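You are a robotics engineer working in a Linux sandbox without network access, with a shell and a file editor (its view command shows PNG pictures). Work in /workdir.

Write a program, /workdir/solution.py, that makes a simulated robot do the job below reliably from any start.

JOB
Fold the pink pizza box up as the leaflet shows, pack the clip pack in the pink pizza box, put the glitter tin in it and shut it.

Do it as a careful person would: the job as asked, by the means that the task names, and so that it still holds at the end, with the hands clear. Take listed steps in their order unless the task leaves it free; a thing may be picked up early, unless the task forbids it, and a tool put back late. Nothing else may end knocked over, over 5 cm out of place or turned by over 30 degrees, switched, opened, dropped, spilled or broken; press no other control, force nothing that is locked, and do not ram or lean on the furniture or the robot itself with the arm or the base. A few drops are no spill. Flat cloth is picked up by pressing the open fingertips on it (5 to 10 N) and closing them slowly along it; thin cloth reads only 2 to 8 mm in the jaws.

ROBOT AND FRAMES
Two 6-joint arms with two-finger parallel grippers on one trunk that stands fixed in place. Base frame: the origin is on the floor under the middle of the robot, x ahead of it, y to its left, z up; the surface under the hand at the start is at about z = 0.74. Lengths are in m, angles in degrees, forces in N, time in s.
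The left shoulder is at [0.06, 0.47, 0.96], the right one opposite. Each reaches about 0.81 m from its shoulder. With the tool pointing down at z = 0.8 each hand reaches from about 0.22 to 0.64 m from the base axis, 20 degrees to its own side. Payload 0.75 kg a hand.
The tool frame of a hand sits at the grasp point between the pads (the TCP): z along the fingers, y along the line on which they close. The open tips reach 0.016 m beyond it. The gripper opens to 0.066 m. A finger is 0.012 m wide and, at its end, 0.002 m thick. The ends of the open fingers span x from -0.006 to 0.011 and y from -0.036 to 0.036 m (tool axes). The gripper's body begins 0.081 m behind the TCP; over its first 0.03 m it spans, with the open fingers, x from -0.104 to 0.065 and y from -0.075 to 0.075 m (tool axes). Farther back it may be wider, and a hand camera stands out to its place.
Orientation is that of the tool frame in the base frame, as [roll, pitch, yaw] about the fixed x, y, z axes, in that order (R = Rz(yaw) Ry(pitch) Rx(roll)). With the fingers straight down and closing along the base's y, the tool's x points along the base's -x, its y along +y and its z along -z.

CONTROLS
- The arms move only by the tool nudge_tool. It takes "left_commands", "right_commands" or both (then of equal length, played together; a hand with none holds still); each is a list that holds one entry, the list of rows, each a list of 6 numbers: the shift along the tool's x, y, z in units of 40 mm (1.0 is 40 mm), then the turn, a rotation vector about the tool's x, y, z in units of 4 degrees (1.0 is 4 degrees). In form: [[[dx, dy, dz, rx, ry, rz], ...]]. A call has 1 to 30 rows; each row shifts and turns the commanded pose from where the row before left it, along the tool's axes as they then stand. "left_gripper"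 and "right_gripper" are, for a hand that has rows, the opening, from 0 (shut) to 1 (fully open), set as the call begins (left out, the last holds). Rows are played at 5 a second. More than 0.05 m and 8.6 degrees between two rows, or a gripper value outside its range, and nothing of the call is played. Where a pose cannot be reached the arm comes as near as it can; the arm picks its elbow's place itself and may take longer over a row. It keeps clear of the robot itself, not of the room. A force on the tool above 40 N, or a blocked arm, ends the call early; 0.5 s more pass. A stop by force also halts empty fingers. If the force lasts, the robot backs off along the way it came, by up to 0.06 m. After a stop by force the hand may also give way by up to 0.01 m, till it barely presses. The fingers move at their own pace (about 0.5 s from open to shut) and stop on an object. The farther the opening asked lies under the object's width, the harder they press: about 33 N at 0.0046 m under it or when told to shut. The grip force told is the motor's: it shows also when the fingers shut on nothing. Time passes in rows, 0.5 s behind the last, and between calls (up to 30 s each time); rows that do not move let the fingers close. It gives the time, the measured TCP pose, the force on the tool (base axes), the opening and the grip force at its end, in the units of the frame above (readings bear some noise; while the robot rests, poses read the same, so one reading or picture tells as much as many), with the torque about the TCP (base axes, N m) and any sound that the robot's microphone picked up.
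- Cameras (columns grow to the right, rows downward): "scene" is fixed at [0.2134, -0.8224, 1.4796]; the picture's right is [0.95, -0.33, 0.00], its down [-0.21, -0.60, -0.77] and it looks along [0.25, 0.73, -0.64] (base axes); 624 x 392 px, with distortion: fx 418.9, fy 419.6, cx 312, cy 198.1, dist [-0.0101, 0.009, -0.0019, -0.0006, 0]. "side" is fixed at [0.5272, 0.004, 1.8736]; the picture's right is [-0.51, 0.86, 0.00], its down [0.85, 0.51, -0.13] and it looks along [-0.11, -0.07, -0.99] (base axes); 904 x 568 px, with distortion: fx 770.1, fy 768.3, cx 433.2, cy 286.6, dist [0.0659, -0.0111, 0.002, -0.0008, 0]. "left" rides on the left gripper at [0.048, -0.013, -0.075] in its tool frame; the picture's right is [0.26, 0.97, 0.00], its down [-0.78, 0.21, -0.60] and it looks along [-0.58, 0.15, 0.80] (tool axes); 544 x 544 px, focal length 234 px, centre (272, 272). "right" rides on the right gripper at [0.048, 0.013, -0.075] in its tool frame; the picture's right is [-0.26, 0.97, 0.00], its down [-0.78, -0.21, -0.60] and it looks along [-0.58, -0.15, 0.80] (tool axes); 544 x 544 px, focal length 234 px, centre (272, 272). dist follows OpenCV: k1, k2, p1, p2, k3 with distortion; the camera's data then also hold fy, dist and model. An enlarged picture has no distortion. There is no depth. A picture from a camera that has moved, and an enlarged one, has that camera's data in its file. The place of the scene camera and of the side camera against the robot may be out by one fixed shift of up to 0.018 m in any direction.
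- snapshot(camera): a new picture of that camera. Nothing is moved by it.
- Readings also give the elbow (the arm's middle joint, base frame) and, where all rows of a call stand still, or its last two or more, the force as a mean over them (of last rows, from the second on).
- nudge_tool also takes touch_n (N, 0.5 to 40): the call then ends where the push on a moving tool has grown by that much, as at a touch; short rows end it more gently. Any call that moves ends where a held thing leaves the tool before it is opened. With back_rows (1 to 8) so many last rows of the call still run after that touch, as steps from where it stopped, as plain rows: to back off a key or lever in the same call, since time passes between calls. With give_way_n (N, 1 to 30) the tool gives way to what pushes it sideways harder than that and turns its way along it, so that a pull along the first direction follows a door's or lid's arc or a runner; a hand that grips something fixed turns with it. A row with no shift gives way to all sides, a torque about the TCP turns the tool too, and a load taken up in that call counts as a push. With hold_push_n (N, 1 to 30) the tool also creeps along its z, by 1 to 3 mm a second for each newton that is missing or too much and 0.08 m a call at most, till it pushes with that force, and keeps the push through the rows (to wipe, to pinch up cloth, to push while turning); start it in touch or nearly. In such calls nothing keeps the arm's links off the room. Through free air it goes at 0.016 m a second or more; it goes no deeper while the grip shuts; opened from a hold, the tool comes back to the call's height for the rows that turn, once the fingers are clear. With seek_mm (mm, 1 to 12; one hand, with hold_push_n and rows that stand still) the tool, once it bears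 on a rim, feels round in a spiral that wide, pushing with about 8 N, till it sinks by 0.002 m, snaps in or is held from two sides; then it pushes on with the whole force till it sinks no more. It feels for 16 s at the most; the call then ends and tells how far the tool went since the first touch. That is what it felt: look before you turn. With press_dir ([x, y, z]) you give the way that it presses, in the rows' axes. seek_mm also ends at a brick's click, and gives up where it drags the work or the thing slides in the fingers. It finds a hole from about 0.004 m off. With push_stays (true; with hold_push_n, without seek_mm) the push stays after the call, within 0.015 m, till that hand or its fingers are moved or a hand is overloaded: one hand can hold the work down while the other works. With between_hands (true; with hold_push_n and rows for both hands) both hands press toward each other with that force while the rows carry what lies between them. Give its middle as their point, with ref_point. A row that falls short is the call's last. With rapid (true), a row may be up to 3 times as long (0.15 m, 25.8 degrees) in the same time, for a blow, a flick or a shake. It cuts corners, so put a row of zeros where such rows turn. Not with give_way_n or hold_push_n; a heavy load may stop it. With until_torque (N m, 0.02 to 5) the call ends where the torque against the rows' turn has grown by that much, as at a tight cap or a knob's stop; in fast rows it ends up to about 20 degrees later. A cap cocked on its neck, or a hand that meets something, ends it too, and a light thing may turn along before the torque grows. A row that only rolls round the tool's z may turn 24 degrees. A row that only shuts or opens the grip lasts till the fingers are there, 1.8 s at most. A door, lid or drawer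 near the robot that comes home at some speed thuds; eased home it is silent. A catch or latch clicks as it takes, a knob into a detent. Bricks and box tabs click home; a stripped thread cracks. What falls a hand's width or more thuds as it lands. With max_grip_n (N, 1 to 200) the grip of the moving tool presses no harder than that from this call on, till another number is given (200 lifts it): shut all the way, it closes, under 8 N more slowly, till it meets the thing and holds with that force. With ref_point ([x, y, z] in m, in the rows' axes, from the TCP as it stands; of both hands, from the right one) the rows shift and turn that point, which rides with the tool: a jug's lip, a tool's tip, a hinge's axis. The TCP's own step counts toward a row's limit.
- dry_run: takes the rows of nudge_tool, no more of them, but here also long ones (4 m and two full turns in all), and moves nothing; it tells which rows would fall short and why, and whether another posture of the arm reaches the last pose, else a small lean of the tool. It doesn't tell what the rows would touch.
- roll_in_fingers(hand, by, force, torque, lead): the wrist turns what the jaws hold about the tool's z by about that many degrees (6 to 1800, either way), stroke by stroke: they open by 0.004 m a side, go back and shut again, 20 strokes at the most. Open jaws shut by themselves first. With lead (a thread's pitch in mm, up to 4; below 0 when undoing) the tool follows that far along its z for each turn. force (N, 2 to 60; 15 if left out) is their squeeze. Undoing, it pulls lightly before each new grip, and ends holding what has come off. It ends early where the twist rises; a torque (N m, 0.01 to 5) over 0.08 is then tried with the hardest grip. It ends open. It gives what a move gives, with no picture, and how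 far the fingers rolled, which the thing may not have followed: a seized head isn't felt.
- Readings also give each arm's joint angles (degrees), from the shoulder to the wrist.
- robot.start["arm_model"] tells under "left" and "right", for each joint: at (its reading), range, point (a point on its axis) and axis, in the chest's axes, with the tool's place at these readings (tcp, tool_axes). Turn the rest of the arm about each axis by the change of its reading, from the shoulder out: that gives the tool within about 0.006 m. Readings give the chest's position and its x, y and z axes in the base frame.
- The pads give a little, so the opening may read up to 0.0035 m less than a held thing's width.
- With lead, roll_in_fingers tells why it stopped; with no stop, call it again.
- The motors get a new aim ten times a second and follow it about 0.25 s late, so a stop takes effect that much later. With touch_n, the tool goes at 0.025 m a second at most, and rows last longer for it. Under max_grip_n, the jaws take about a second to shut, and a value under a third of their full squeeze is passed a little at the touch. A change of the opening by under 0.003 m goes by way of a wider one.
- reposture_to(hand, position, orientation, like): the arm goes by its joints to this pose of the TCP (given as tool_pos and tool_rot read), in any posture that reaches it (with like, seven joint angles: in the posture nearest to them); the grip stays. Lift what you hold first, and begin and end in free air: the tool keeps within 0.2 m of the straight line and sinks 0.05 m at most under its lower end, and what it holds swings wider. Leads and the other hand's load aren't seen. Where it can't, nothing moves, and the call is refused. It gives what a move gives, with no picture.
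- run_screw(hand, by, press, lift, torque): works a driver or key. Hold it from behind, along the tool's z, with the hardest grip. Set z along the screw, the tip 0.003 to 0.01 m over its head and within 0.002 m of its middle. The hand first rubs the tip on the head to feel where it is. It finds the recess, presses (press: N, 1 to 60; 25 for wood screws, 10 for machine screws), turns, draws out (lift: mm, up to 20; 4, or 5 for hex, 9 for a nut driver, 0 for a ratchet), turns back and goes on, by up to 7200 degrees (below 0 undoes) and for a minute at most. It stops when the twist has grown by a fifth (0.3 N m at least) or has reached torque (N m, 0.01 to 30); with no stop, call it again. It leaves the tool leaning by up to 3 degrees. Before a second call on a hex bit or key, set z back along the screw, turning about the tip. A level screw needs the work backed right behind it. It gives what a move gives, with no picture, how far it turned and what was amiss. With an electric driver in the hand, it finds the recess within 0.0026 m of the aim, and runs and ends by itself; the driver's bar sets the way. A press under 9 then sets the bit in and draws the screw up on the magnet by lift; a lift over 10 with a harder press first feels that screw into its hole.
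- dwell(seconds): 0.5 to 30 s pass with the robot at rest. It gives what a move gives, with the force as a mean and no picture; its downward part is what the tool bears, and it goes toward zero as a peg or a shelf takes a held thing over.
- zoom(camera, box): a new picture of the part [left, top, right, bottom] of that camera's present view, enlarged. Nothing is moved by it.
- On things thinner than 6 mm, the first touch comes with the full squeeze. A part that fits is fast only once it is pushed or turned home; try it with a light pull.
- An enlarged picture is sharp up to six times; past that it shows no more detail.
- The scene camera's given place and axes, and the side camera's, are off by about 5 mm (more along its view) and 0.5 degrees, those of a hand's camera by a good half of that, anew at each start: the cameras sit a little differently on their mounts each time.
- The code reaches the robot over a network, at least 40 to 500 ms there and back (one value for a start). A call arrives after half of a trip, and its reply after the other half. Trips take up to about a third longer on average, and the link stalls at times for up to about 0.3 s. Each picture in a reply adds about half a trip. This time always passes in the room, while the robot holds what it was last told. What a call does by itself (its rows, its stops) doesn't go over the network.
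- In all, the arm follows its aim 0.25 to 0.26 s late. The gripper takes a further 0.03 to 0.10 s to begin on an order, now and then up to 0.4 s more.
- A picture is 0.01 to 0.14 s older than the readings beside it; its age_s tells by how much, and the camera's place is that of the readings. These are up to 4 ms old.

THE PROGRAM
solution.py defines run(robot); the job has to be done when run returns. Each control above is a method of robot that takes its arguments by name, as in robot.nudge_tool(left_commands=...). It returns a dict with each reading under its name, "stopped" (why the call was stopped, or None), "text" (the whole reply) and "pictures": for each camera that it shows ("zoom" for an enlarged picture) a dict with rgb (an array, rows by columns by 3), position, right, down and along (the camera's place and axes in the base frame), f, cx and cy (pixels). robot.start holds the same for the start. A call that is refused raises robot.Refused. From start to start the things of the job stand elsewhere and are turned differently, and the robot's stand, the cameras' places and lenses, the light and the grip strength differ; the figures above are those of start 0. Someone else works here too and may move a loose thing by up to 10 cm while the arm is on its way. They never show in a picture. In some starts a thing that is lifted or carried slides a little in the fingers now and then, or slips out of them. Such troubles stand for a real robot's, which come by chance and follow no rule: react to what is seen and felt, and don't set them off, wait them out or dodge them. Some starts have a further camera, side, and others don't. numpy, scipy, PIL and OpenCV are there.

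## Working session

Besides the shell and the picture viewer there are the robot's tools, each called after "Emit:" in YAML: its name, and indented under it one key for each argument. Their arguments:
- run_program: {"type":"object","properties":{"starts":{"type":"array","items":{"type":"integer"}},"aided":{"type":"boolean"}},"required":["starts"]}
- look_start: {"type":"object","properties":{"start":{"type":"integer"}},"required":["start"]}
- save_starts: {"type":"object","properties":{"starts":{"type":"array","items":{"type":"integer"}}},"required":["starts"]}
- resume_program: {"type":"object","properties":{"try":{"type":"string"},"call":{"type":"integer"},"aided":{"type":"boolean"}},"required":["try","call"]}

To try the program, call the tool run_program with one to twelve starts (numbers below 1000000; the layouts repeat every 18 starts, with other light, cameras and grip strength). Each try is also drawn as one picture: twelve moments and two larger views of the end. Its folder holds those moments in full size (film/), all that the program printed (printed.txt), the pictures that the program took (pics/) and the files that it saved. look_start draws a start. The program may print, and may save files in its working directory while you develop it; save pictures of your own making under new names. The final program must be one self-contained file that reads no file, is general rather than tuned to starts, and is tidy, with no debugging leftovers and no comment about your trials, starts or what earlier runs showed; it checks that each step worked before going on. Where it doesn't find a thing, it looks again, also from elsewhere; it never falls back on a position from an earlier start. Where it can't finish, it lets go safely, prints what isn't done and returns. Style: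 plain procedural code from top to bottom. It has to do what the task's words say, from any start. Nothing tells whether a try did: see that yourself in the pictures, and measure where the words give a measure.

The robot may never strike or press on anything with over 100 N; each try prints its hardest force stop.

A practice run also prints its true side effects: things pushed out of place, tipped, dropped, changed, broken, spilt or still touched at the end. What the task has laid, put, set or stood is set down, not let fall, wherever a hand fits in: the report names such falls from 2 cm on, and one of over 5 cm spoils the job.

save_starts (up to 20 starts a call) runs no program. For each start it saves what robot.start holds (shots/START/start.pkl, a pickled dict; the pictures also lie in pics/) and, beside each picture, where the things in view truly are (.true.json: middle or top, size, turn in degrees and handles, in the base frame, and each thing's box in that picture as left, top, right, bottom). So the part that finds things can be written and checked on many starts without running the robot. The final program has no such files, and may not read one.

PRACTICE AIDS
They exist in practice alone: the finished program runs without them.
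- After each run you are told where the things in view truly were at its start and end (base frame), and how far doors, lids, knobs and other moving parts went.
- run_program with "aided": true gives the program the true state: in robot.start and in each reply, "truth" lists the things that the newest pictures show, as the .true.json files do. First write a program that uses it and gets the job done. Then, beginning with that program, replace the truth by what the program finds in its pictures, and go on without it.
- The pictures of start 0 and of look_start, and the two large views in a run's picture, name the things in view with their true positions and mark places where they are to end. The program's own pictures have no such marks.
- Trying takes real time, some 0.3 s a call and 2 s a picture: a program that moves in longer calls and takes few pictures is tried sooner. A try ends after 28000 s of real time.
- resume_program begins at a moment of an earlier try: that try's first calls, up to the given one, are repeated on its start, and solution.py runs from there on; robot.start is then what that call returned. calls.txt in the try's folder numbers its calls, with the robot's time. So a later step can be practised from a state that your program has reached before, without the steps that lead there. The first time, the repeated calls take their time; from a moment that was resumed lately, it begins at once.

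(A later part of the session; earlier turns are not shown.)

```bash
cd /workdir && cat dev/moves.py
```

```text
TOP_ROLL = 40.0
# The leading fingertip's v and z, the tool's roll, the opening and the downward force, as the inner wall is rolled down.
ROLL_PATH = [(100, 91, -38.5, 50, 1), (87, 84, -38.5, 50, 2.4), (81, 76, -40, 50, 3.4), (78, 68, -32.5, 50, 3.4),
             (88, 61, -38, 28, 6), (88, 44, -35, 28, 10), (74.5, 39, -9.4, 40, 3.4), (77, 27, 3, 34, 3.4), (80, 18, -1, 29, 2)]
# Distance from the lid's hinge, angle of the back wall and of the lid, tilt of the tool, forward and downward force.
LID_STATES = [(120, 60, 28, 50, 1, 0), (60, 64, 24, 50, 2, 0), (24, 68, 20, 50, 2, 0), (24, 80, 22, 50, 2, 0),
              (24, 91, 27, 48, 3, 1), (25, 92, 42, 44, 3, 4), (30, 91, 54, 40, 3, 4), (50, 90, 62, 36, 3, 3),
              (80, 90, 67, 32, 2, 2), (115, 90, 71, 30, 1, 1.5), (150, 90, 74, 30, 1, 1), (150, 90, 84, 30, 0, 2),
              (160, 90, 90, 30, 0, 10)]


def lifted(pose, height):
    return np.array([pose[0][0], pose[0][1], max(pose[0][2], TABLE + height)]), pose[1]


def rise(hand, height):
    """Take the load off the tips and lift them to this height over the table."""
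    p, R = lifted(aimed(hand), height)
    if aimed(hand)[0][2] < TABLE + height - 0.005:
        back = next((d for d in (0, 0.01, 0.02) if joints_for(hand, (p - radial(hand, p) * d, R), ARM[hand]['aim'])[1] < 0.0005), 0.03)
        move(hand, [(p - radial(hand, p) * back, R)], step=0.025, push=np.zeros((1, 3)))


def fly(hand, pose, height=0.11):
    """Bring the hand through free air to this height over a pose."""
    rise(hand, height)
    q = posture(hand, lifted(pose, height))
    if q is None:
        raise GiveUp('the %s hand cannot reach %s' % (hand, np.round(pose[0], 3)))
    jump(hand, q)


def overview(hand, u, v, **known):
    """Look at the box from above this point of it, with the jaws out of the way."""
    R = leaning(hand, at(u, v, 0), 27)
    fly(hand, (at(u, v, 0) - R[:, 2] * 0.2, R), 0.11)
    if ARM[hand]['grip'] < 0.06:
        move(hand, [aimed(hand)], grip=0.066, max_grip_n=200)
    look(hand, **known)


def park(hand):
    point = np.array([0.33, SIDE[hand] * 0.3 - 0.1, TABLE + 0.18])
    fly(hand, (point, leaning(hand, point, 15)))


def from_shoulder(hand, point):
    return np.linalg.norm((point - ARM[hand]['points'][1])[:2])


def tip_down(R):
    """How far the lowest corner of the fingertips lies under their middle."""
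    return 0.001 * abs(R[2, 2]) + 0.005 * abs(R[2, 0]) + 0.002 * abs(R[2, 1])


def hold(hand, point, R, force=18, width=0.05):
    """Press the fingertips on flat card."""
    pose = (point + EZ * tip_down(R), R)
    fly(hand, pose)
    move(hand, [(pose[0] + EZ * 0.015, R), (pose[0] + EZ * 0.005, R), pose], step=0.03, grip=width)
    move(hand, [pose], push=[0, 0, -0.5 * force])
    move(hand, [pose], push=[0, 0, -np.clip(1.5 * force + 3 - ARM[hand]['force'][2], 0.2 * force, force + 4)])
    say('hold', hand)


def jaws(inner, out, R, roll, width):
    """Pose with the inner fingertip at a point and the tool rolled about it, so that the outer fingertip lifts."""
    spin = about(cross(out, EZ), roll)
    return inner + spin @ out * width / 2, spin @ R


def set_after(angle):
    """The angle at which a crease stays after it was bent this far."""
    return max(0.0, 0.58 * (angle - 14))


def stroke_plan(length, rest, inset, goal):
    """Flap angle, roll and opening, degree by degree, while the outer finger carries a flap's edge round its hinge."""
    steps, depth = [], length * np.sin(np.radians(rest))
    for angle in np.arange(rest, goal + 1):
        x, z = inset + length * np.cos(np.radians(angle)), length * np.sin(np.radians(angle))
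        roll = np.degrees(np.arctan2(z, x) - np.arcsin(min(1, depth / np.hypot(x, z))))
        roll = min(TOP_ROLL, max(roll, TOP_ROLL * (angle - rest) / max(100 - rest, 35), steps[-1][1] if steps else 0))
        width = x * np.cos(np.radians(roll)) + z * np.sin(np.radians(roll))
        if width < 0.002:
            break
        if angle - roll > 90:
            width = inset * np.sin(np.radians(angle)) / np.sin(np.radians(angle - roll))
        steps.append((angle, roll, width))
        if roll == TOP_ROLL and angle < 84:
            break
    return np.array(steps)


def bear(hand, inner, out, R, width, force):
    """Stand the inner fingertip on the card; gives the push to ask for so that it presses with this force."""
    move(hand, [jaws(inner + EZ * 0.012, out, R, -2, width)], step=0.02, twist=7.5, grip=width, max_grip_n=200)
    poses = [jaws(inner + EZ * height, out, R, -2, width) for height in (0.005, 0.001, 0, 0)]
    move(hand, poses, push=np.outer([0, 0, -8, -15], EZ))
    WORLD['borne'] = ARM[hand]['force'][2], local(true_pose(hand)[0])[2]
    return float(np.clip(18 + force - ARM[hand]['force'][2], 8, force + 5))


def first_stroke(hand, hinge, out, R, length, force, squeeze, pull, short):
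    """Lift a flat-lying flap by its edge, with the inner fingertip standing on the card."""
    inset = 0.007 if pull is None else 0.012
    inner, width = hinge - out * inset + EZ * (0.003 + tip_down(R)), inset + length
    press = bear(hand, inner, out, R, min(0.066, width + 0.009), force)
    if pull is None:
        move(hand, [jaws(inner, out, R, -2, width + 0.009)], push=[0, 0, -press])
        move(hand, [jaws(inner, out, R, -2, width)], grip=width - 0.016, max_grip_n=squeeze, rest=2)
        rolls, pull = [-4.4, -4.4, -1.4], 0
    else:
        inner, width = inner + out * 0.002, width - 0.002
        follow(hand, [jaws(inner, out, R, roll, width) for roll in (-2, -2, -4.2, -4.2, -2.4, -2.4)],
               [-EZ * press - out * pull * part for part in (0, 0, 0, 0.4, 0.8, 1)], grip={hand: width - 0.001})
        rolls = []
    say('caught', hand)
    rolls += list(np.linspace(0, 33, 7)[1:])
    follow(hand, [jaws(inner, out, R, roll, width - 0.002) for roll in rolls], [-EZ * press - out * pull],
           grip={hand: length - short}, max_grip_n=squeeze)
    return inner


def ease_off(hand, inner, out, R):
    """Take the load off the rolled fingers, open them and lift them clear."""
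    roll, width = np.degrees(np.arcsin(-true_pose(hand)[1][:, 2] @ -out)), ARM[hand]['width']
    count = 1 + int((0.066 - width) / np.interp(from_shoulder(hand, inner), [0.3, 0.45], [0.02, 0.066]))
    inner = inner + EZ * 0.002
    move(hand, [jaws(inner, out, R, roll, width)], push=[0, 0, -8], max_grip_n=6)
    for part in np.arange(1, count + 1) / count:
        opening = width + (0.066 - width) * part
        move(hand, [jaws(inner, out, R, roll * (1 - 0.4 * part), opening)], step=0.04, twist=8.4, grip=opening)
    move(hand, [jaws(inner + EZ * 0.006, out, R, roll * 0.4, 0.066), jaws(inner + EZ * 0.048, out, R, 0, 0.066)],
         step=0.03, twist=8.4, push=np.zeros((1, 3)), max_grip_n=200)


def stroke(hand, inner, out, R, steps, force):
    """One stroke, with the inner fingertip standing on the card while the outer one carries the flap's edge."""
    press = bear(hand, inner, out, R, min(0.066, steps[0, 2] + 0.009), force)
    if not move(hand, [jaws(inner, out, R, -2, steps[0, 2])], grip=steps[0, 2] - (0.016 if steps[0, 0] < 12 else 0.008),
                push=[0, 0, -press], max_grip_n=12, rest=2):
        return steps[0, 0]
    shift, done = max(ARM[hand]['width'] - steps[0, 2] - 0.002, -0.005), 0
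    upright = int(np.argmax(steps[:, 1] > steps[-1, 1] - 0.1))
    ends = [upright] + [int(k) for k in np.linspace(upright, len(steps) - 1, 1 + int(np.ceil((len(steps) - upright - 4) / 28)))[1:]]
    for end in ends:
        rows = np.linspace(done, end, 3 if done else 7).astype(int)[1:]
        poses = [jaws(inner, out, R, steps[k, 1], steps[k, 2] + shift) for k in rows]
        if not move(hand, poses, twist=8.4, grip=min(ARM[hand]['grip'], steps[end, 2] + shift - 0.006), max_grip_n=15):
            WORLD['cut'] = True
            break
        done = end
        if ARM[hand]['width'] > steps[end, 2] + shift + 0.005:
            break
    say('a%.0f w%.0f P%.0f' % (steps[done, 0], steps[done, 2] * 1000, press), hand)
    return steps[done, 0]


def stroke_tool(hand, inner, out, steps):
    """The tool's orientation, as upright as the arm's reach allows, for a stroke."""
    along, choices = cross(EZ, out), []
    for tilt in (0, 0.08, -0.08, 0.15, -0.15, 0.3, -0.3, 0.45, -0.45):
        for side in (1, -1):
            R = tool_axes(along * tilt - EZ, along * side)
            some = [(0, -2, steps[0, 2])] + list(steps[::8]) + [steps[-1]]
            choices.append(([jaws(inner, out, R, 0, 0)] + [jaws(inner, out, R, roll, width) for _, roll, width in some],
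                            abs(tilt) * (3 if steps[0, 0] < 5 else 1) + 0.2 * (R[:, 0] @ aimed(hand)[1][:, 0] < 0)))
    return easiest(hand, choices, least=0.3 if steps[0, 0] > 50 else -1)[0][1]


# Squeeze, inward pull and by how much the jaws aim under the flap's length, for one try after the other.
PINCHES = [(10, 10, 0.003), (12, None, 0.009), (8, 12, 0.003)]


def crease(hand, name, spot, goal):
    """Bend a flat-lying flap up, stroke by stroke, until it stays at the goal angle."""
    point, axis, outline = PANELS[name][1:]
    outward = np.array([-axis[1], axis[0]])
    length = max((np.array(outline) - point) @ outward) / 1000
    place = np.array(point) + spot * np.abs(axis)
    force = np.interp(from_shoulder(hand, at(*place, 0)), [0.25, 0.45], [24, 29])
    expected, pinches, strokes = 0, 0, 0
    while pinches < 18 and strokes < 10:
        rest, out = max(0, BOX['angles'].get(name, 0)), way(*outward, 0)
        if rest > goal:
            return True
        inset = 0.009 if rest < 5 else min(0.058 - length * np.cos(np.radians(rest)), length + 0.002)
        steps = stroke_plan(length, rest, inset, 38 if rest < 5 else min(176, goal / 0.58 + 32))
        try:
            R = stroke_tool(hand, at(*place, 3) - out * inset, out, steps)
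        except GiveUp:
            if rest < 45:
                raise
            return False
        if not pinches + strokes or R[:, 0] @ aimed(hand)[1][:, 0] < 0.5:
            fly(hand, (at(*place, 0), R), 0.06)
            look(hand)
            out = way(*outward, 0)
        if rest < 5:
            pinch = PINCHES[(pinches + 2 * (VAR % 2)) % len(PINCHES)]
            inner = first_stroke(hand, at(*place, 0), out, R, length, force, *pinch)
            say('first %s F%.0f z%.1f G%.0f' % (pinch, *WORLD['borne'], WORLD['reply'].get(hand + '_grip_force', 0)), hand)
            expected, pinches = 12, pinches + 1
        else:
            inner = at(*place, 3) - out * inset + EZ * tip_down(R)
            expected = max(expected, set_after(stroke(hand, inner, out, R, steps, force - 4 * (rest > 12))))
            strokes += 1
        ease_off(hand, inner, out, R)
        if WORLD.pop('cut', False): force -= 3
        look(hand, expect={name: expected}); say('SEEN')
    raise GiveUp('the %s does not stay up' % name)


def follow(hand, poses, forces, **options):
    """One row for each pose, with the tips pushing as given."""
    return play({hand: line(hand, poses, step=1, twist=90)}, push={hand: np.array(forces)}, **options)


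def against(point, normal, R, depth):
    """Pose at which the shut fingers touch a point from behind the normal, this far up from their tips."""
    n = R.T @ normal
    n[2] = 0
    n = unit(n)
    reach = abs(n[1]) * (0.002 + 0.41 * depth) + abs(n[0]) * (0.005 + (0.2 if n[0] > 0 else 0.38) * depth)
    return point + R @ (EZ * depth - n * reach), R


# Balls that cover the gripper's body, cameras and wrist: x, y, z from the fingertips and radius, in mm.
BULK = np.array([[0, 60, -102, 27], [0, -60, -102, 27], [0, 0, -90, 38], [42, 0, -100, 28], [-65, 0, -132, 33],
                 [-103, 0, -132, 33], [-5, 0, -160, 48], [0, 0, -216, 48], [0, 0, -45, 36]]) / 1000


def balls(pose):
    return BULK[:, :3] @ pose[1].T + pose[0]


def room(hand, pose, alone=False):
    """The least gap between the hand's body and the other hand, the table or the robot's stand."""
    mine, radii = balls(pose), BULK[:, 3]
    other = balls(aimed(HANDS[hand == 'left']))
    between = np.linalg.norm(mine[:, None] - other, axis=2) - radii[:, None] - radii
    stand = np.maximum(mine[:, 0] - 0.168, mine[:, 2] - 0.9) - radii
    return min(between.min() - 0.015 + alone, stand.min(), (mine[:-1, 2] - radii[:-1]).min() - TABLE + 0.01)


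def easiest(hand, choices, shared=None, alone=False, least=-1.0):
    """Of several lists of poses, each with a cost, the one that suits the arm best."""
    best, chosen = least, None
    for poses, cost in sorted(choices, key=lambda choice: choice[1]):
        some = poses[::max(1, len(poses) // 4)] + poses[-1:]
        score = min(1, min(room(hand, pose, alone) for pose in poses[:shared]) / 0.015) - cost
        if score > best:
            score = min(score, ease(hand, some) - cost)
        if score > best:
            best, chosen = score, poses
    if chosen is None:
        for poses, cost in choices[:2 * (least < 0)]: print(np.array([room(hand, p) * 1000 for p in poses]), np.array([ease(hand, [p]) for p in poses]), [np.degrees(posture(hand, p)).round() for p in (poses[0], poses[-1]) if posture(hand, p) is not None])
        raise GiveUp('the %s hand cannot reach the box' % hand)
    best < 0.4 and print('easiest', hand, sys._getframe(1).f_code.co_name, [c[0] is chosen for c in choices].index(True), '%.2f room %.0f ease %.2f' % (best, 1000 * min(room(hand, p, alone) for p in chosen[:shared]), ease(hand, chosen)))
    return chosen


def pin(hand, v, lean=35, force=22):
    """Hold the blank still with the open fingertips, the hand leaning out of the other one's way."""
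    choices = []
    for u in (0, 25, 50):
        for tilt in (25, 35, 45):
            for skew in (0, 25, -25):
                R = leaning(hand, at(u, v, 3), tilt, 0, skew)
                choices.append(([(at(u, v, 3), R)], abs(skew - SIDE[hand] * -25) / 200 + abs(tilt - lean) / 100 + u / 200))
    hold(hand, *easiest(hand, choices)[0], force, 0.066)


def fold_ear(hand, side, end, goal):
    """Sweep an ear round its hinge with the shut fingertips."""
    ear, s = side + (' front ear' if end > 0 else ' back ear'), SIGNS[side]
    angles = np.r_[BOX['angles'].get(ear, 0) - 22, np.linspace(BOX['angles'].get(ear, 0), goal, 11)]
    edge = [on(ear, (s * 149, end * 138, 0), {ear: angle}) for angle in angles]
    normals = [unit(on(ear, (s * 149, end * 138, 1), {ear: angle}) - point) for angle, point in zip(angles, edge)]
    choices = []
    for tilt in (0, 8, 16, 24, 32, 40):
        for skew in (0, 35, -35):
            for roll in (0, 60, -60, 120, -120):
                R = leaning(hand, edge[5], tilt, roll, skew)
                choices.append(([against(point, normal, R, 0.022) for point, normal in zip(edge, normals)], tilt / 60))
    poses = easiest(hand, choices)
    fly(hand, poses[0], 0.08)
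    move(hand, poses[:1], step=0.025, grip=0)
    follow(hand, poses[1:], [normal * angle / 80 for angle, normal in zip(angles, normals)][1:], rest=1)
    say(ab(ear), hand)
    move(hand, [poses[-3], lifted(poses[-5], 0.09)], step=0.025, push=np.zeros((1, 3)))


def wall_point(distance, front, bend):
    """Point on the outside of the inner wall, and its inward normal, with the front wall and the roll at these angles."""
    angles = {'front': front, 'top': bend / 2, 'inner': bend / 2}
    point = on('inner', (0, 162.4 + distance, 0), angles)
    return point, unit(on('inner', (0, 162.4 + distance, 1), angles) - point)


def raise_front(hand, other):
    """While the other hand lifts the blank by its far wall, get under the front wall; then bend it up."""
    states = [(front, 13) for front in (13, 24, 36, 48, 60, 72, 82)]
    choices = []
    for skew in (0, 15, -15, 30):
        out = about(EZ, skew) @ way(0, -1, 0)
        R = tool_axes(out - EZ * 1.1, -out)
        poses = [(at(40, 228, 17), R), (at(40, 200, 15), R)]
        poses += [(wall_point(33, *state)[0] - wall_point(33, *state)[1] * 0.004 + way(0.04, 0, 0), R) for state in states]
        choices.append((poses, abs(skew) / 100))
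    poses = easiest(hand, choices)
    forces = [wall_point(33, *state)[1] * 1.5 for state in states]
    fly(hand, poses[0], 0.06)
    held, spin = aimed(other), about(way(0, -1, 0), 10)
    raised = at(-101.5, 0, 0) + spin @ (held[0] - at(-101.5, 0, 0)) + EZ * 0.012, spin @ held[1]
    move(other, [raised], step=0.012, twist=3, push=np.zeros((1, 3)))
    say('lifted', other)
    move(hand, poses[:2], step=0.015, grip=0, rest=1)
    say('under', hand)
    move(other, [held], step=0.012, twist=3, push=[0, 0, 0])
    move(other, [held], push=[0, 0, -12])
    say('set', other)
    follow(hand, poses[2:], forces, rest=1)
    say('raised', hand)
    back = poses[-4][0] + way(0, 0.03, 0.03), poses[0][1]
    move(hand, [poses[-3], poses[-4], back], step=0.025, push=np.zeros((1, 3)))


def roll_front(hand):
    """One fingertip brings the inner wall over the ears and down while the other one stays before the front wall."""
    front, bend = BOX['angles']['front'], BOX['angles']['top'] + BOX['angles']['inner']
    if bend < 60:
        stages = [(wall_point(40, angle, max(bend, least))[0], -38.5, 0.05) for angle, least in np.linspace((front, 0), (66, 24), 3)]
        path = ROLL_PATH
    else:
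        stages = [(on('front', (0, 146, 0), {'front': angle}) + way(0, -0.046, 0.042), -42, 0.062) for angle in np.linspace(front, 86, 5)]
        path = ROLL_PATH[4:]
    stages += [(at(0, v, z), roll, width / 1000) for v, z, roll, width, _ in path]
    choices = []
    for side in (1, -1):
        for tilt in (0, 0.15, 0.3, 0.45):
            R = tool_axes(way(tilt, 0, -1), way(side, 0, 0))
            poses = [jaws(lead, way(0, 1, 0), R, roll, width) for lead, roll, width in stages]
            choices.append(([(poses[0][0] + way(0, 0.022, 0), poses[0][1])] + poses + [(at(0, 102, 12), R)], tilt))
    poses = easiest(hand, choices)
    fly(hand, (poses[0][0] + way(0, 0.015, 0), poses[0][1]), 0.12)
    move(hand, poses[:1], step=0.02, grip=stages[0][2], max_grip_n=200)
    follow(hand, poses[1:6], [way(0, -0.4 * k, -0.15 * k * k * (bend < 60)) for k in range(5)], rest=1)
    say('r5', hand)
    for pose, stage in zip(poses[6:-1], ROLL_PATH[-len(poses[6:-1]):]):
        move(hand, [pose], step=0.008, twist=5, grip=stage[3] / 1000, push=way(0, -1.2, -stage[4]))
        say('r', hand)
        if true_pose(hand)[0][2] > pose[0][2] + 0.016:
            return None
    return poses[-1][1]


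def seat_tabs(hand, R):
    """Squeeze the foot of the rolled wall, rocking the fingers so that the tabs ride over the floor and drop in."""
    def pose(roll, width, height=12):
        return jaws(at(0, 108, height), way(0, -1, 0), R, roll, width)
    move(hand, [pose(-3, 0.022)], grip=0, max_grip_n=200, push=np.zeros((1, 3)), rest=2)
    say('shut', hand)
    for roll in (7, -5, 10, -6, 12, -8, 14, -9, 14, -10):
        move(hand, [pose(roll, ARM[hand]['width'])], twist=4, rest=1)
        say('rock%d' % roll, hand)
        if roll < 0 and ARM[hand]['width'] < 0.0096:
            break
    move(hand, [pose(-5, ARM[hand]['width'], 12)], max_grip_n=8, push=[0, 0, -8], rest=1)
    say('down', hand)
    move(hand, [pose(-3, ARM[hand]['width'], 12)], max_grip_n=200, push=np.zeros((1, 3)), rest=1)
    say('level', hand)


def grasp_wall(hand, choices, press, goals):
    """Take an upright wall between the fingers from above, and slide the box to a pose by it."""
    pose = easiest(hand, [([pose] + [carried(pose, goal) for goal in goals], cost) for pose, cost in choices])[0]
    fly(hand, pose, 0.09)
    move(hand, [(pose[0] - pose[1][:, 2] * 0.035, pose[1]), pose], step=0.02, grip=0.05, max_grip_n=200)
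    move(hand, [pose], grip=0, max_grip_n=30, rest=2)
    say('grasp', hand)
    slide(hand, goals[0], press)


def grasp_front(hand, *goals):
    grasp_wall(hand, [((at(u, 103.2, 30), tool_axes(way(tilt, 0, -1), way(side, 0, 0))), tilt + abs(u) / 200)
                      for u in (0, -30) for tilt in (0, 0.15, 0.3, 0.45) for side in (1, -1)], 8, goals)


def grasp_side(hand, side, goal, press):
    grasp_wall(hand, [((at(SIGNS[side] * 101.5, -35, 32), tool_axes(way(0, tilt, -1), way(0, -1, 0))), abs(tilt - 0.6))
                      for tilt in (0.7, 0.6, 0.45, 0.3)], press, [goal])


def let_go(hand, width, height):
    pose = aimed(hand)
    move(hand, [pose], grip=width, max_grip_n=200, push=np.zeros((1, 3)))
    move(hand, [(pose[0] - pose[1][:, 2] * 0.035, pose[1])])
    rise(hand, height)


def lid_point(distance, back, lid):
    angles = {'back': back, 'lid': lid}
    point = on('lid', (0, -155.8 - distance, 0), angles)
    return point, unit(on('lid', (0, -155.8 - distance, 1), angles) - point)


def backstop(hand):
    """Stand the open fingertips on the table before the front wall, so that the box cannot slide forward."""
    point = at(0, 115, 0)
    choices = [([(point, tool_axes(way(0, -np.tan(np.radians(tilt)), -1) + way(lean, 0, 0), way(0, 1, 0)))], abs(tilt - 38) / 50 + abs(lean))
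               for tilt in (30, 38, 46) for lean in (0, -0.1, 0.1)]
    hold(hand, point, easiest(hand, choices)[0][1], 10, 0.066)


def lid_path(hand, rest, count):
    """Poses and forces with which the shut fingertips push the lid over from behind."""
    states = [(185, back, lid, 50, 0, 0) for back, lid in np.linspace(rest, (55, 30), 5)] + LID_STATES[:count]
    choices = []
    for skew in (0, -20, -40):
        out = about(EZ, skew) @ way(0, 1, 0)
        poses = [(lid_point(*state[:3])[0] - lid_point(*state[:3])[1] * 0.004, tool_axes(out * np.tan(np.radians(state[3])) - EZ, out))
                 for state in states]
        under = lid_point(203, *rest)[0] + way(0, 0.012, -0.022)
        choices.append(([(under - way(0, 0.045, 0), poses[0][1]), (under, poses[0][1])] + poses[1:], -skew / 100))
    return easiest(hand, choices, 12), [np.zeros(3)] + [way(0, state[4], -state[5]) for state in states]


def raise_back(hand, other):
    """While the other hand tips the box by its front wall, get under the lid; then push the back wall upright."""
    poses, forces = lid_path(hand, (13, 7), 5)
    fly(hand, (poses[0][0] - way(0, 0.03, 0), poses[0][1]), 0.12)
    held, edge, spin = aimed(other), at(0, 108, 0), about(way(-1, 0, 0), 27)
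    move(other, [(edge + spin @ (held[0] - edge), spin @ held[1])], twist=3.5, push=np.zeros((1, 3)), rest=2)
    say('tipped', other)
    shot(hand, 'scene')
    move(hand, [(poses[0][0] - way(0, 0.03, 0), poses[0][1]), (poses[1][0] + way(0, 0.02, 0), poses[1][1])], step=0.02, grip=0, max_grip_n=200)
    say('under', hand)
    move(other, [held], twist=3.5)
    move(other, [held], push=[0, 0, -8])
    say('set', other)
    move(hand, poses[2:10], step=0.03)
    move(hand, poses[10:], step=0.008, push=forces[-1], rest=1)
    say('upright', hand)
    move(hand, poses[-2:4:-1] + [(poses[5][0] - way(0, 0.13, 0), poses[5][1])], step=0.025, push=np.zeros((1, 3)))
    rise(hand, 0.25)


def shut_lid(hand, other):
    """Push the lid over from behind, near its hinge so that the back wall comes upright first, and press it down."""
    poses, forces = lid_path(hand, (BOX['angles']['back'], BOX['angles']['lid']), None)
    fly(hand, poses[0], 0.25)
    move(hand, poses[:10], step=0.03, grip=0, max_grip_n=200)
    say('lid', hand)
    for pose, force in zip(poses[10:-2], forces[10:]):
        move(hand, [pose], step=0.012, push=force)
        say('lid', hand)
    rise(other, 0.075)
    R = aimed(other)[1]
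    move(other, [(at(0, 135, 72), R)], grip=0)
    move(other, [(at(0, 91, 72), R)], step=0.012)
    say('guide', other)
    move(hand, [poses[-2]], step=0.008, push=forces[-2], rest=1)
    say('in', hand)
    move(other, [(at(0, 140, 80), R)])
    move(hand, [poses[-1]], step=0.008, push=forces[-1], rest=2)
    say('press', hand)
    move(hand, [lifted(poses[-1], 0.075)], step=0.008, push=np.zeros(3))
    rise(hand, 0.12)
    say('free', hand)


def carried(pose, goal):
    """Where a pose comes to lie when it moves with the box to a new place."""
    spin = turn([0, 0, goal[2] - BOX['pose'][2]])
    return spin @ (pose[0] - at(0, 0, 0)) + [goal[0], goal[1], TABLE], spin @ pose[1]


def slide(hand, goal, press):
    """Slide the box to a pose with the hand that holds one of its walls, and press it on the table there."""
    pose = carried(aimed(hand), goal)
    move(hand, [pose], step=0.02, twist=4, push=np.zeros((1, 3)), rest=1)
    if press:
        move(hand, [pose], push=[0, 0, -press])
    BOX['pose'] = np.array(goal, float)


def stow(hand, centre, yaw, width, spots):
    """Carry a flat thing from the tray into the box."""
    choices = []
    for tilt in (0, 0.15, 0.3, 0.45, 0.6):
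        for turned in yaw:
            along = about(EZ, turned) @ EX
            for spot, heading in spots:
                for side in (1, -1):
                    ahead = about(EZ, heading) @ way(1, 0, 0)
                    take = (centre * [1, 1, 0] + EZ * (TABLE + 0.014), tool_axes(along * tilt - EZ, along * side))
                    put = (at(*spot, 10), tool_axes(ahead * tilt - EZ, ahead * side))
                    choices.append(([take, lifted(take, 0.09), lifted(put, 0.09), put], tilt))
    take, over, above, put = easiest(hand, choices)
    fly(hand, take, 0.08)
    move(hand, [take], step=0.015, grip=0.066, max_grip_n=200, rest=1)
    move(hand, [take], grip=0, max_grip_n=20, rest=3)
    say('take', hand)
    move(hand, [over, above], step=0.025, twist=8)
    move(hand, [put], step=0.015, rest=1)
    say('put', hand)
    move(hand, [put], grip=0.066, max_grip_n=200)
    rise(hand, 0.1)
```

```bash
cd /workdir && cat dev/job.py dev/dbg.py dev/cal0.py
```

```text
import os
SG=float(os.environ.get('SG',82)); FAR_PLACE=[.345,-.19,0]; NEAR_PLACE=[.405,-.19,-.07]; PLACE={'far':FAR_PLACE,'near':NEAR_PLACE}


def tow(s,goal):
    rise('left',.08); grasp_side('right',s,goal,0); let_go('right',.066,.09); look('right'); say('towed'); pin('left',185)


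def first_side():
    s=WORLD['first']='near' if BOX['pose'][0]>.42 else 'far'
    park('right'); pin('left',185)
    if not crease('right',s,-60,SG):
        tow(s,PLACE[s]); crease('right',s,-60,SG)


def second_side():
    s=WORLD['first']; o='far' if s=='near' else 'near'; tow(s,PLACE[o] if o=='near' else [.375,-.19,0]); crease('right',o,-60,SG)
    if o=='far': rise('left',.08); grasp_side('right',o,NEAR_PLACE,0); let_go('right',.066,.09); look('right')


def front_ears():
    for s in('near','far'):
        overview('left',0,110); grasp_side('right',s,NEAR_PLACE if s=='near' else [.335,-.2,0],12); look('left'); say('towed')
        fold_ear('left',s,1,162)
        if s=='near': let_go('right',.066,.09)
    overview('left',0,110,expect={'near front ear':84,'far front ear':84}); say('seen')


def front_up():
    raise_front('left','right'); park('left'); slide('right',[.335,-.105,0],12)
    let_go('right',.066,.09); look('right'); pin('right',-45,45)
    overview('left',0,110,expect={'front':32,'top':1,'inner':14}); say('seen')


def front_roll():
    for attempt in range(3):
        R=roll_front('left')
        if R is not None: seat_tabs('left',R)
        let_go('left',.03 if R is not None else .066,.11)
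        overview('left',0,60,expect={k:90 for k in('front','top','inner','far','near','far front ear','near front ear')}); say('seen')
        if BOX['angles']['front']>80: break
    else: raise GiveUp('front')
    rise('right',.1); park('right')


def back_ears():
    grasp_front('left',[.365,-.1,0],[.41,-.1,0])
    for s in('far','near'):
        if s=='near': slide('left',[.405,-.1,-.07],8)
        overview('right',0,-150); fold_ear('right',s,-1,165); look('right',expect={s+' back ear':87}); say('seen')


def wings():
    g=[84,80,88][VAR%3]
    slide('left',[.365,-.1,0],8); overview('right',0,-200); crease('right','far wing',-270,g); crease('right','flap',0,[78,88][VAR//2%2])
    slide('left',[.41,-.1,0],8); overview('right',0,-200); crease('right','near wing',-270,g); slide('left',[.39,-.1,0],8)


def back_up():
    overview('right',0,-200); raise_back('right','left'); look('right','left',expect={'back':24,'lid':-1}); say('seen','right')


def goods():
    slide('left',[.39,-.09,0],0); let_go('left',.03,.15); overview('left',0,60)
    T={t['name']:t for t in WORLD['things']}; c=T['clip pack']
    stow('left',np.array(c['centre']),[c['yaw']+90,c['yaw']-90],.05,[((42,15),-90),((-42,15),-90)])
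    stow('left',np.array(T['glitter tin']['centre']),range(-135,90,45),.053,[((-42*np.sign(local(aimed('left')[0])[0]),35),-60)])


def shut():
    overview('left',0,30); look('scene','right'); print(BOX['angles']); backstop('left'); shut_lid('right','left'); look('left','right'); say('seen'); WORLD['robot'].dwell(seconds=3); look('left','right'); say('end'); shot('scene')


VAR={'1':0,'2':1,'5':2,'6':3,'15':4,'17':5,'0':1,'7':0}.get(os.getcwd().split('start')[-1],int(os.environ.get('VAR',0)))


def run(robot):
    WORLD.setdefault('things',robot.start.get('truth'))
    try: stages(robot,[begin,first_side,second_side,front_ears,front_up,front_roll,back_ears,wings,back_up,goods,shut])
    except (GiveUp,robot.Refused):
        import traceback; print(traceback.format_exc()[-900:])
import pickle, time, base64, sys
np.set_printoptions(precision=1,suppress=True,linewidth=200)
TH=.003
SHORT={'right side':'near','left side':'far','right front ear':'near front ear','left front ear':'far front ear','right back ear':'near back ear','left back ear':'far back ear','front wall':'front','wall top':'top','inner wall':'inner','back wall':'back','lid':'lid','right lid wing':'near wing','left lid wing':'far wing','lid flap':'flap'}
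CEN={'base':(0,0),'back':(0,-131.2),'front':(0,131.2),'top':(0,159),'inner':(0,186.4),'lid':(0,-257.4),'far':(126,0),'near':(-126,0),'flap':(0,-379.6),'far back ear':(126,-130.7),'near back ear':(-126,-130.7),'far front ear':(126,132.4),'near front ear':(-126,132.4)}
def ab(k): return k if ' ' not in k else ''.join(w[0] for w in k.split())
def true_angles(truth=None):
    truth=truth or WORLD['reply'].get('truth',[])
    return {SHORT[t['name'][15:]]:t['now'] for t in truth if 'now' in t and t['name'][15:] in SHORT}
def true_box(truth=None):
    truth=truth or WORLD['reply'].get('truth',[])
    b=[t for t in truth if t['name']=='pink pizza box']
    return (b[0]['centre'],b[0]['yaw'],b[0]['tilt']) if b else None
def true_state(truth,known):
    a={**known,**true_angles(truth)}; b=true_box(truth); ta=true_angles(truth)
    for t in truth:
        if t['name']=='pink pizza box lid' and 'back' not in ta and 'centre' in t:
            bs=np.radians(np.arange(-2,93,.2)); z=741.5+49.3*np.sin(bs)+101.6*np.sin(bs+np.radians(t['now'])); bs=bs[bs+np.radians(t['now'])<1.6] if t['now']<60 else bs
            a['back']=float(np.degrees(bs[np.abs(z[:len(bs)]-t['centre'][2]*1000).argmin()]))
    if not b: return None,a
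    F=frames([0,0,0],a); A=[(0,0)]; B=[b[0][:2]]
    for t in truth:
        k=SHORT.get(t['name'][15:]); ok=k in CEN; p=k
        while ok and p!='base': ok=p in ta; p=PANELS[p][0]
        if ok: A.append((F[k][0]@np.r_[CEN[k],1.5]+F[k][1])[:2]); B.append(t['centre'][:2])
    y0=np.radians(b[1]+360)%(2*np.pi)-np.pi
    if len(A)<4: return np.r_[b[0][:2],y0],a
    A=np.array(A);B=np.array(B); x=A-A.mean(0); bb=B-B.mean(0)
    y=np.arctan2((x[:,0]*bb[:,1]-x[:,1]*bb[:,0]).sum(),(x*bb).sum()); y=y0+np.clip((y-y0+np.pi)%(2*np.pi)-np.pi,-.01,.01)
    return np.r_[B.mean(0)-turn([0,0,y])[:2,:2]@A.mean(0),y],a
def local(p):
    b=BOX['pose']; return turn([0,0,-b[2]])@(p-[b[0],b[1],TABLE])*1000
def say(tag,*hands):
    r=WORLD['reply']; s='%-7s t%.0f '%(tag,r['time']); I=lambda v:','.join('%.0f'%x for x in v)
    for h in hands: s+='%s %s e%s F%s w%.1f '%(h[0],I(local(true_pose(h)[0])),I(local(true_pose(h)[0])-local(aimed(h)[0])),I(turn([0,0,-BOX['pose'][2]])@ARM[h]['force']),1000*ARM[h]['width'])
    ta=true_angles(); old=WORLD.setdefault('said',{})
    s+=' '.join(('%s=%.1f' if v<10 else '%s=%.0f')%(ab(k),v) for k,v in sorted(ta.items()) if abs(v-old.get(k,0))>1)
    old.update({k:v for k,v in ta.items() if abs(v-old.get(k,0))>1})
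    if true_box(): b=true_box(); s+=' B%d,%d,%.0f'%(*(np.array(b[0][:2])*1000),b[1]%360-180)+(' z%d tilt%d'%(b[0][2]*1000-741,b[2]) if b[2] or b[0][2]>.743 else '')
    s+=' '+' '.join(l for l in r['text'].split('\n') if not l.startswith(('left','right','time','chest','stop')))[:150]
    print(s)
_SERVO=open('servo.pkl','wb')
_LOGF=open('log.txt','w')
def print(*a,_p=print): _p(*a,file=_LOGF,flush=True)
class Counted:
    def __init__(s,r,n): s.r=r; s.n=n; s.start=r.start; s.Refused=r.Refused; s.is_fake=type(r).__name__=='R'
    def __getattr__(s,k):
        def f(**kw):
            s.n+=1; r=getattr(s.r,k)(**kw)
            if k=='nudge_tool' and not s.is_fake:
                for h in HANDS:
                    if h+'_commands' in kw: pickle.dump(dict(h=h,n=s.n,sent=ARM[h]['sent'],aim=ARM[h]['aim'],lean=ARM[h]['lean'],push=ARM[h]['push'],bias=ARM[h]['bias'],q0=ARM[h]['q'],r={a[len(h)+1:]:b for a,b in r.items() if a.startswith(h)},cut=bool(r['stopped']) or 'out of reach' in r['text']),_SERVO); _SERVO.flush()
            if k=='snapshot' and not s.is_fake: pickle.dump((kw,r['pictures'],r.get('truth'),ARM,BOX),open('snap%03d.pkl'%s.n,'wb'))
            return r
        return f
def checkpoint(name):
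    pickle.dump((name,WORLD['robot'].n,ARM,BOX,{k:v for k,v in WORLD.items() if k not in('robot','reply')}),open('cp_%s.pkl'%name,'wb')); print('CP',name,WORLD['robot'].n)
def stages(robot,fs):
    names=[f.__name__ for f in fs]
    if RESUME:
        name,n,a,b,w=pickle.loads(base64.b64decode(RESUME)); ARM.update({h:{'grip':a[h]['width'],**a[h]} for h in a}); BOX.update(b); WORLD.update(w); fs=fs[names.index(name)+1:]
        WORLD['robot']=Counted(robot,n); WORLD['reply']=robot.start
    else: WORLD['robot']=Counted(robot,0)
    for f in fs: f(); checkpoint(f.__name__)
def shot(*cams):
    for c in cams: WORLD['robot'].snapshot(camera=c)
def look(*hands,expect=None,pose=None):
    R=WORLD['robot']
    if R.is_fake:
        if hasattr(R.r,'state'): BOX['pose'],BOX['angles']=R.r.state(); return
        BOX['angles'].update({k:min(92,BOX['angles'].get(k,0)+18) if len(expect)==1 and 0<v<80 else v for k,v in (expect or {}).items()})
        if pose is not None: BOX['pose']=np.array(pose,float)
        return
    for c in hands:
        t=R.snapshot(camera=c).get('truth',[]); p,a=true_state(t,BOX['angles']); BOX['angles']=a
        if p is not None: BOX['pose']=p
def outline():
    S=4; m=np.zeros((700*S,400*S),np.uint8); P=[];N=[]
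    for k,v in PANELS.items(): cv2.fillPoly(m,[np.round((np.array(v[3])+[200,450])*S).astype(np.int32)],1)
    for k,v in PANELS.items():
        p=np.array(v[3],float); sg=np.sign(cv2.contourArea(p.astype(np.float32),True))
        for a,b in zip(p,np.roll(p,-1,0)):
            L=np.linalg.norm(b-a)
            if L<8: continue
            n=sg*np.array([b[1]-a[1],a[0]-b[0]])/L
            for t in np.linspace(3/L,1-3/L,int(L/5)+1):
                q=a+(b-a)*t; o=[((q+n*d+[200,450])*S).astype(int) for d in (1,4,8)]
                if not any(m[c[1],c[0]] for c in o): P.append(q);N.append(n)
    return np.c_[np.array(P)/1000,np.full(len(P),TH)],np.c_[N,np.zeros(len(P))]
OP,ON=outline()
def moved(p,x):
    R=turn(x[3:]); q=dict(p); q['position']=np.array(p['position'])+x[:3]
    for k in ('right','down','along'): q[k]=R@np.array(p[k])
    return q
def fit_cam(p,box):
    Rb=turn([0,0,box[2]]); W=OP@Rb.T+[box[0],box[1],TABLE]; N=ON@Rb.T
    im=p['rgb'].astype(np.float32); pk=cv2.GaussianBlur(im[...,0]-im[...,1],(0,0),0.7); lum=im.max(2); x=np.zeros(6)
    for rng in (45,30,20,12,8,5,3,3):
        c=moved(p,x); a=project(c,W); t=project(c,W+np.cross(N,[0,0,1])*1e-3)-a; n=np.c_[t[:,1],-t[:,0]]; n/=np.linalg.norm(n,axis=1)[:,None]+1e-9
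        n*=np.sign((n*(project(c,W+N*1e-3)-a)).sum(1))[:,None]
        s=np.arange(-rng-3,rng+3.1,.5); m=(a[:,None]+n[:,None]*s[None,:,None]-0.5).astype(np.float32)
        v=cv2.remap(pk,m[...,0],m[...,1],cv2.INTER_LINEAR,borderMode=cv2.BORDER_REPLICATE); l=cv2.remap(lum,m[...,0],m[...,1],cv2.INTER_LINEAR)
        g=(v[:,4:-8]-v[:,8:-4])*(l[:,12:]>55)*(v[:,:-12]>20)*(v[:,12:]<10); k=g.argmax(1).clip(1,g.shape[1]-2); I=np.arange(len(k))
        den=g[I,k-1]-2*g[I,k]+g[I,k+1]; d=s[6:-6][k]+.25*np.clip((g[I,k-1]-g[I,k+1])/np.minimum(den,-1e-3),-2,2)
        ok=(g[I,k]>10)&(a>4).all(1)&(a<540).all(1)
        J=np.stack([((project(moved(p,x+e*1e-4),W)-a)*n).sum(1)/1e-4 for e in np.eye(6)],1)[ok]; d=d[ok]; dx=np.zeros(6)
        Pi=np.diag(1/np.array([.02]*3+[.1]*3)**2)*max(1,rng/2)**2
        for it in range(8):
            w=1/(1+((d-J@dx)/(rng/6))**2); H=(J.T*w)@J+Pi; dx=np.linalg.solve(H,(J.T*w)@d-Pi@x)
        x=x+dx
    return x,ok.sum(),np.median(np.abs(d-J@dx)),np.linalg.inv(H)*.3**2
def camera_of(hand,pic,q):
    p,R=chain(hand,q)[:2]; P,T=true_pose(hand,q); m=ARM[hand]['mount']; M=T@turn(m[3:])@R.T
    c=dict(pic); c['position']=P+T@(R.T@(np.array(pic['position'])-p)+m[:3])
    for k in ('right','down','along'): c[k]=M@np.array(pic[k])
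    return c
def calibrate0():
    box=BOX['pose']; c=np.array([box[0],box[1],TABLE]); shots={h:[] for h in HANDS}
    for k,(dx,dy,z,tilt,roll) in enumerate([(0,.2,.2,0,0),(.05,.16,.17,15,70),(-.02,.22,.14,20,-60),(.06,.16,.2,-8,20),(0,.16,.12,25,140),(0.02,.2,.16,0,-130)]):
        g={}
        for h in HANDS:
            p=np.array([.36+dx,(SIDE[h]*dy-.04 if h=='right' else dy-.05),TABLE+z]); g[h]=(p,leaning(h,p,tilt,roll))
        for h in HANDS: jump(h,posture(h,g[h]))
        for h in HANDS:
            pic=WORLD['robot'].snapshot(camera=h)['pictures'][h]; x,n,res,C=fit_cam(pic,box)
            0 and print(h,k,n,'%.2f'%res,np.degrees(ARM[h]['aim']-ARM[h]['q'])*10)
            if n>60 and res<.25: shots[h].append((pic,ARM[h]['q'].copy(),moved(pic,x),C+np.diag([.0004]*3+[.001]*3)**2))
    pr=np.r_[[.03]*6,[.003]*3,[.005]*3,[.002]*3,[.003]*3]
    for h in HANDS:
        def res(x):
            ARM[h].update(offset=x[:6],mount=x[6:12],foot=x[12:]); out=[x/pr]
            for pic,q,m,C in shots[h]:
                c=camera_of(h,pic,q); A=np.array([c[k] for k in('right','down','along')]); B=np.array([m[k] for k in('right','down','along')])
                out.append(np.linalg.solve(np.linalg.cholesky(C),np.r_[c['position']-m['position'],turn_of(A.T@B)]))
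            return np.hstack(out)
        x=np.zeros(18)
        for it in range(4):
            r=res(x); J=np.stack([(res(x+e*1e-5)-r)/1e-5 for e in np.eye(18)],1); x=x-np.linalg.lstsq(J,r,rcond=None)[0]
        r=res(x); print(h,'off',np.degrees(x[:6]),'mount',x[6:9]*1000,np.degrees(x[9:12]),'foot',x[12:15]*1000,np.degrees(x[15:]),'chi %.2f'%r[18:].std())
def begin():
    robot=WORLD['robot']; set_up(robot); BOX['pose'],BOX['angles']=true_state(robot.start['truth'],{})
    for h in HANDS:
        p=np.array([.33,SIDE[h]*.2,.98]); jump(h,posture(h,(p,leaning(h,p,0))))
    if not robot.is_fake: calibrate0()
```

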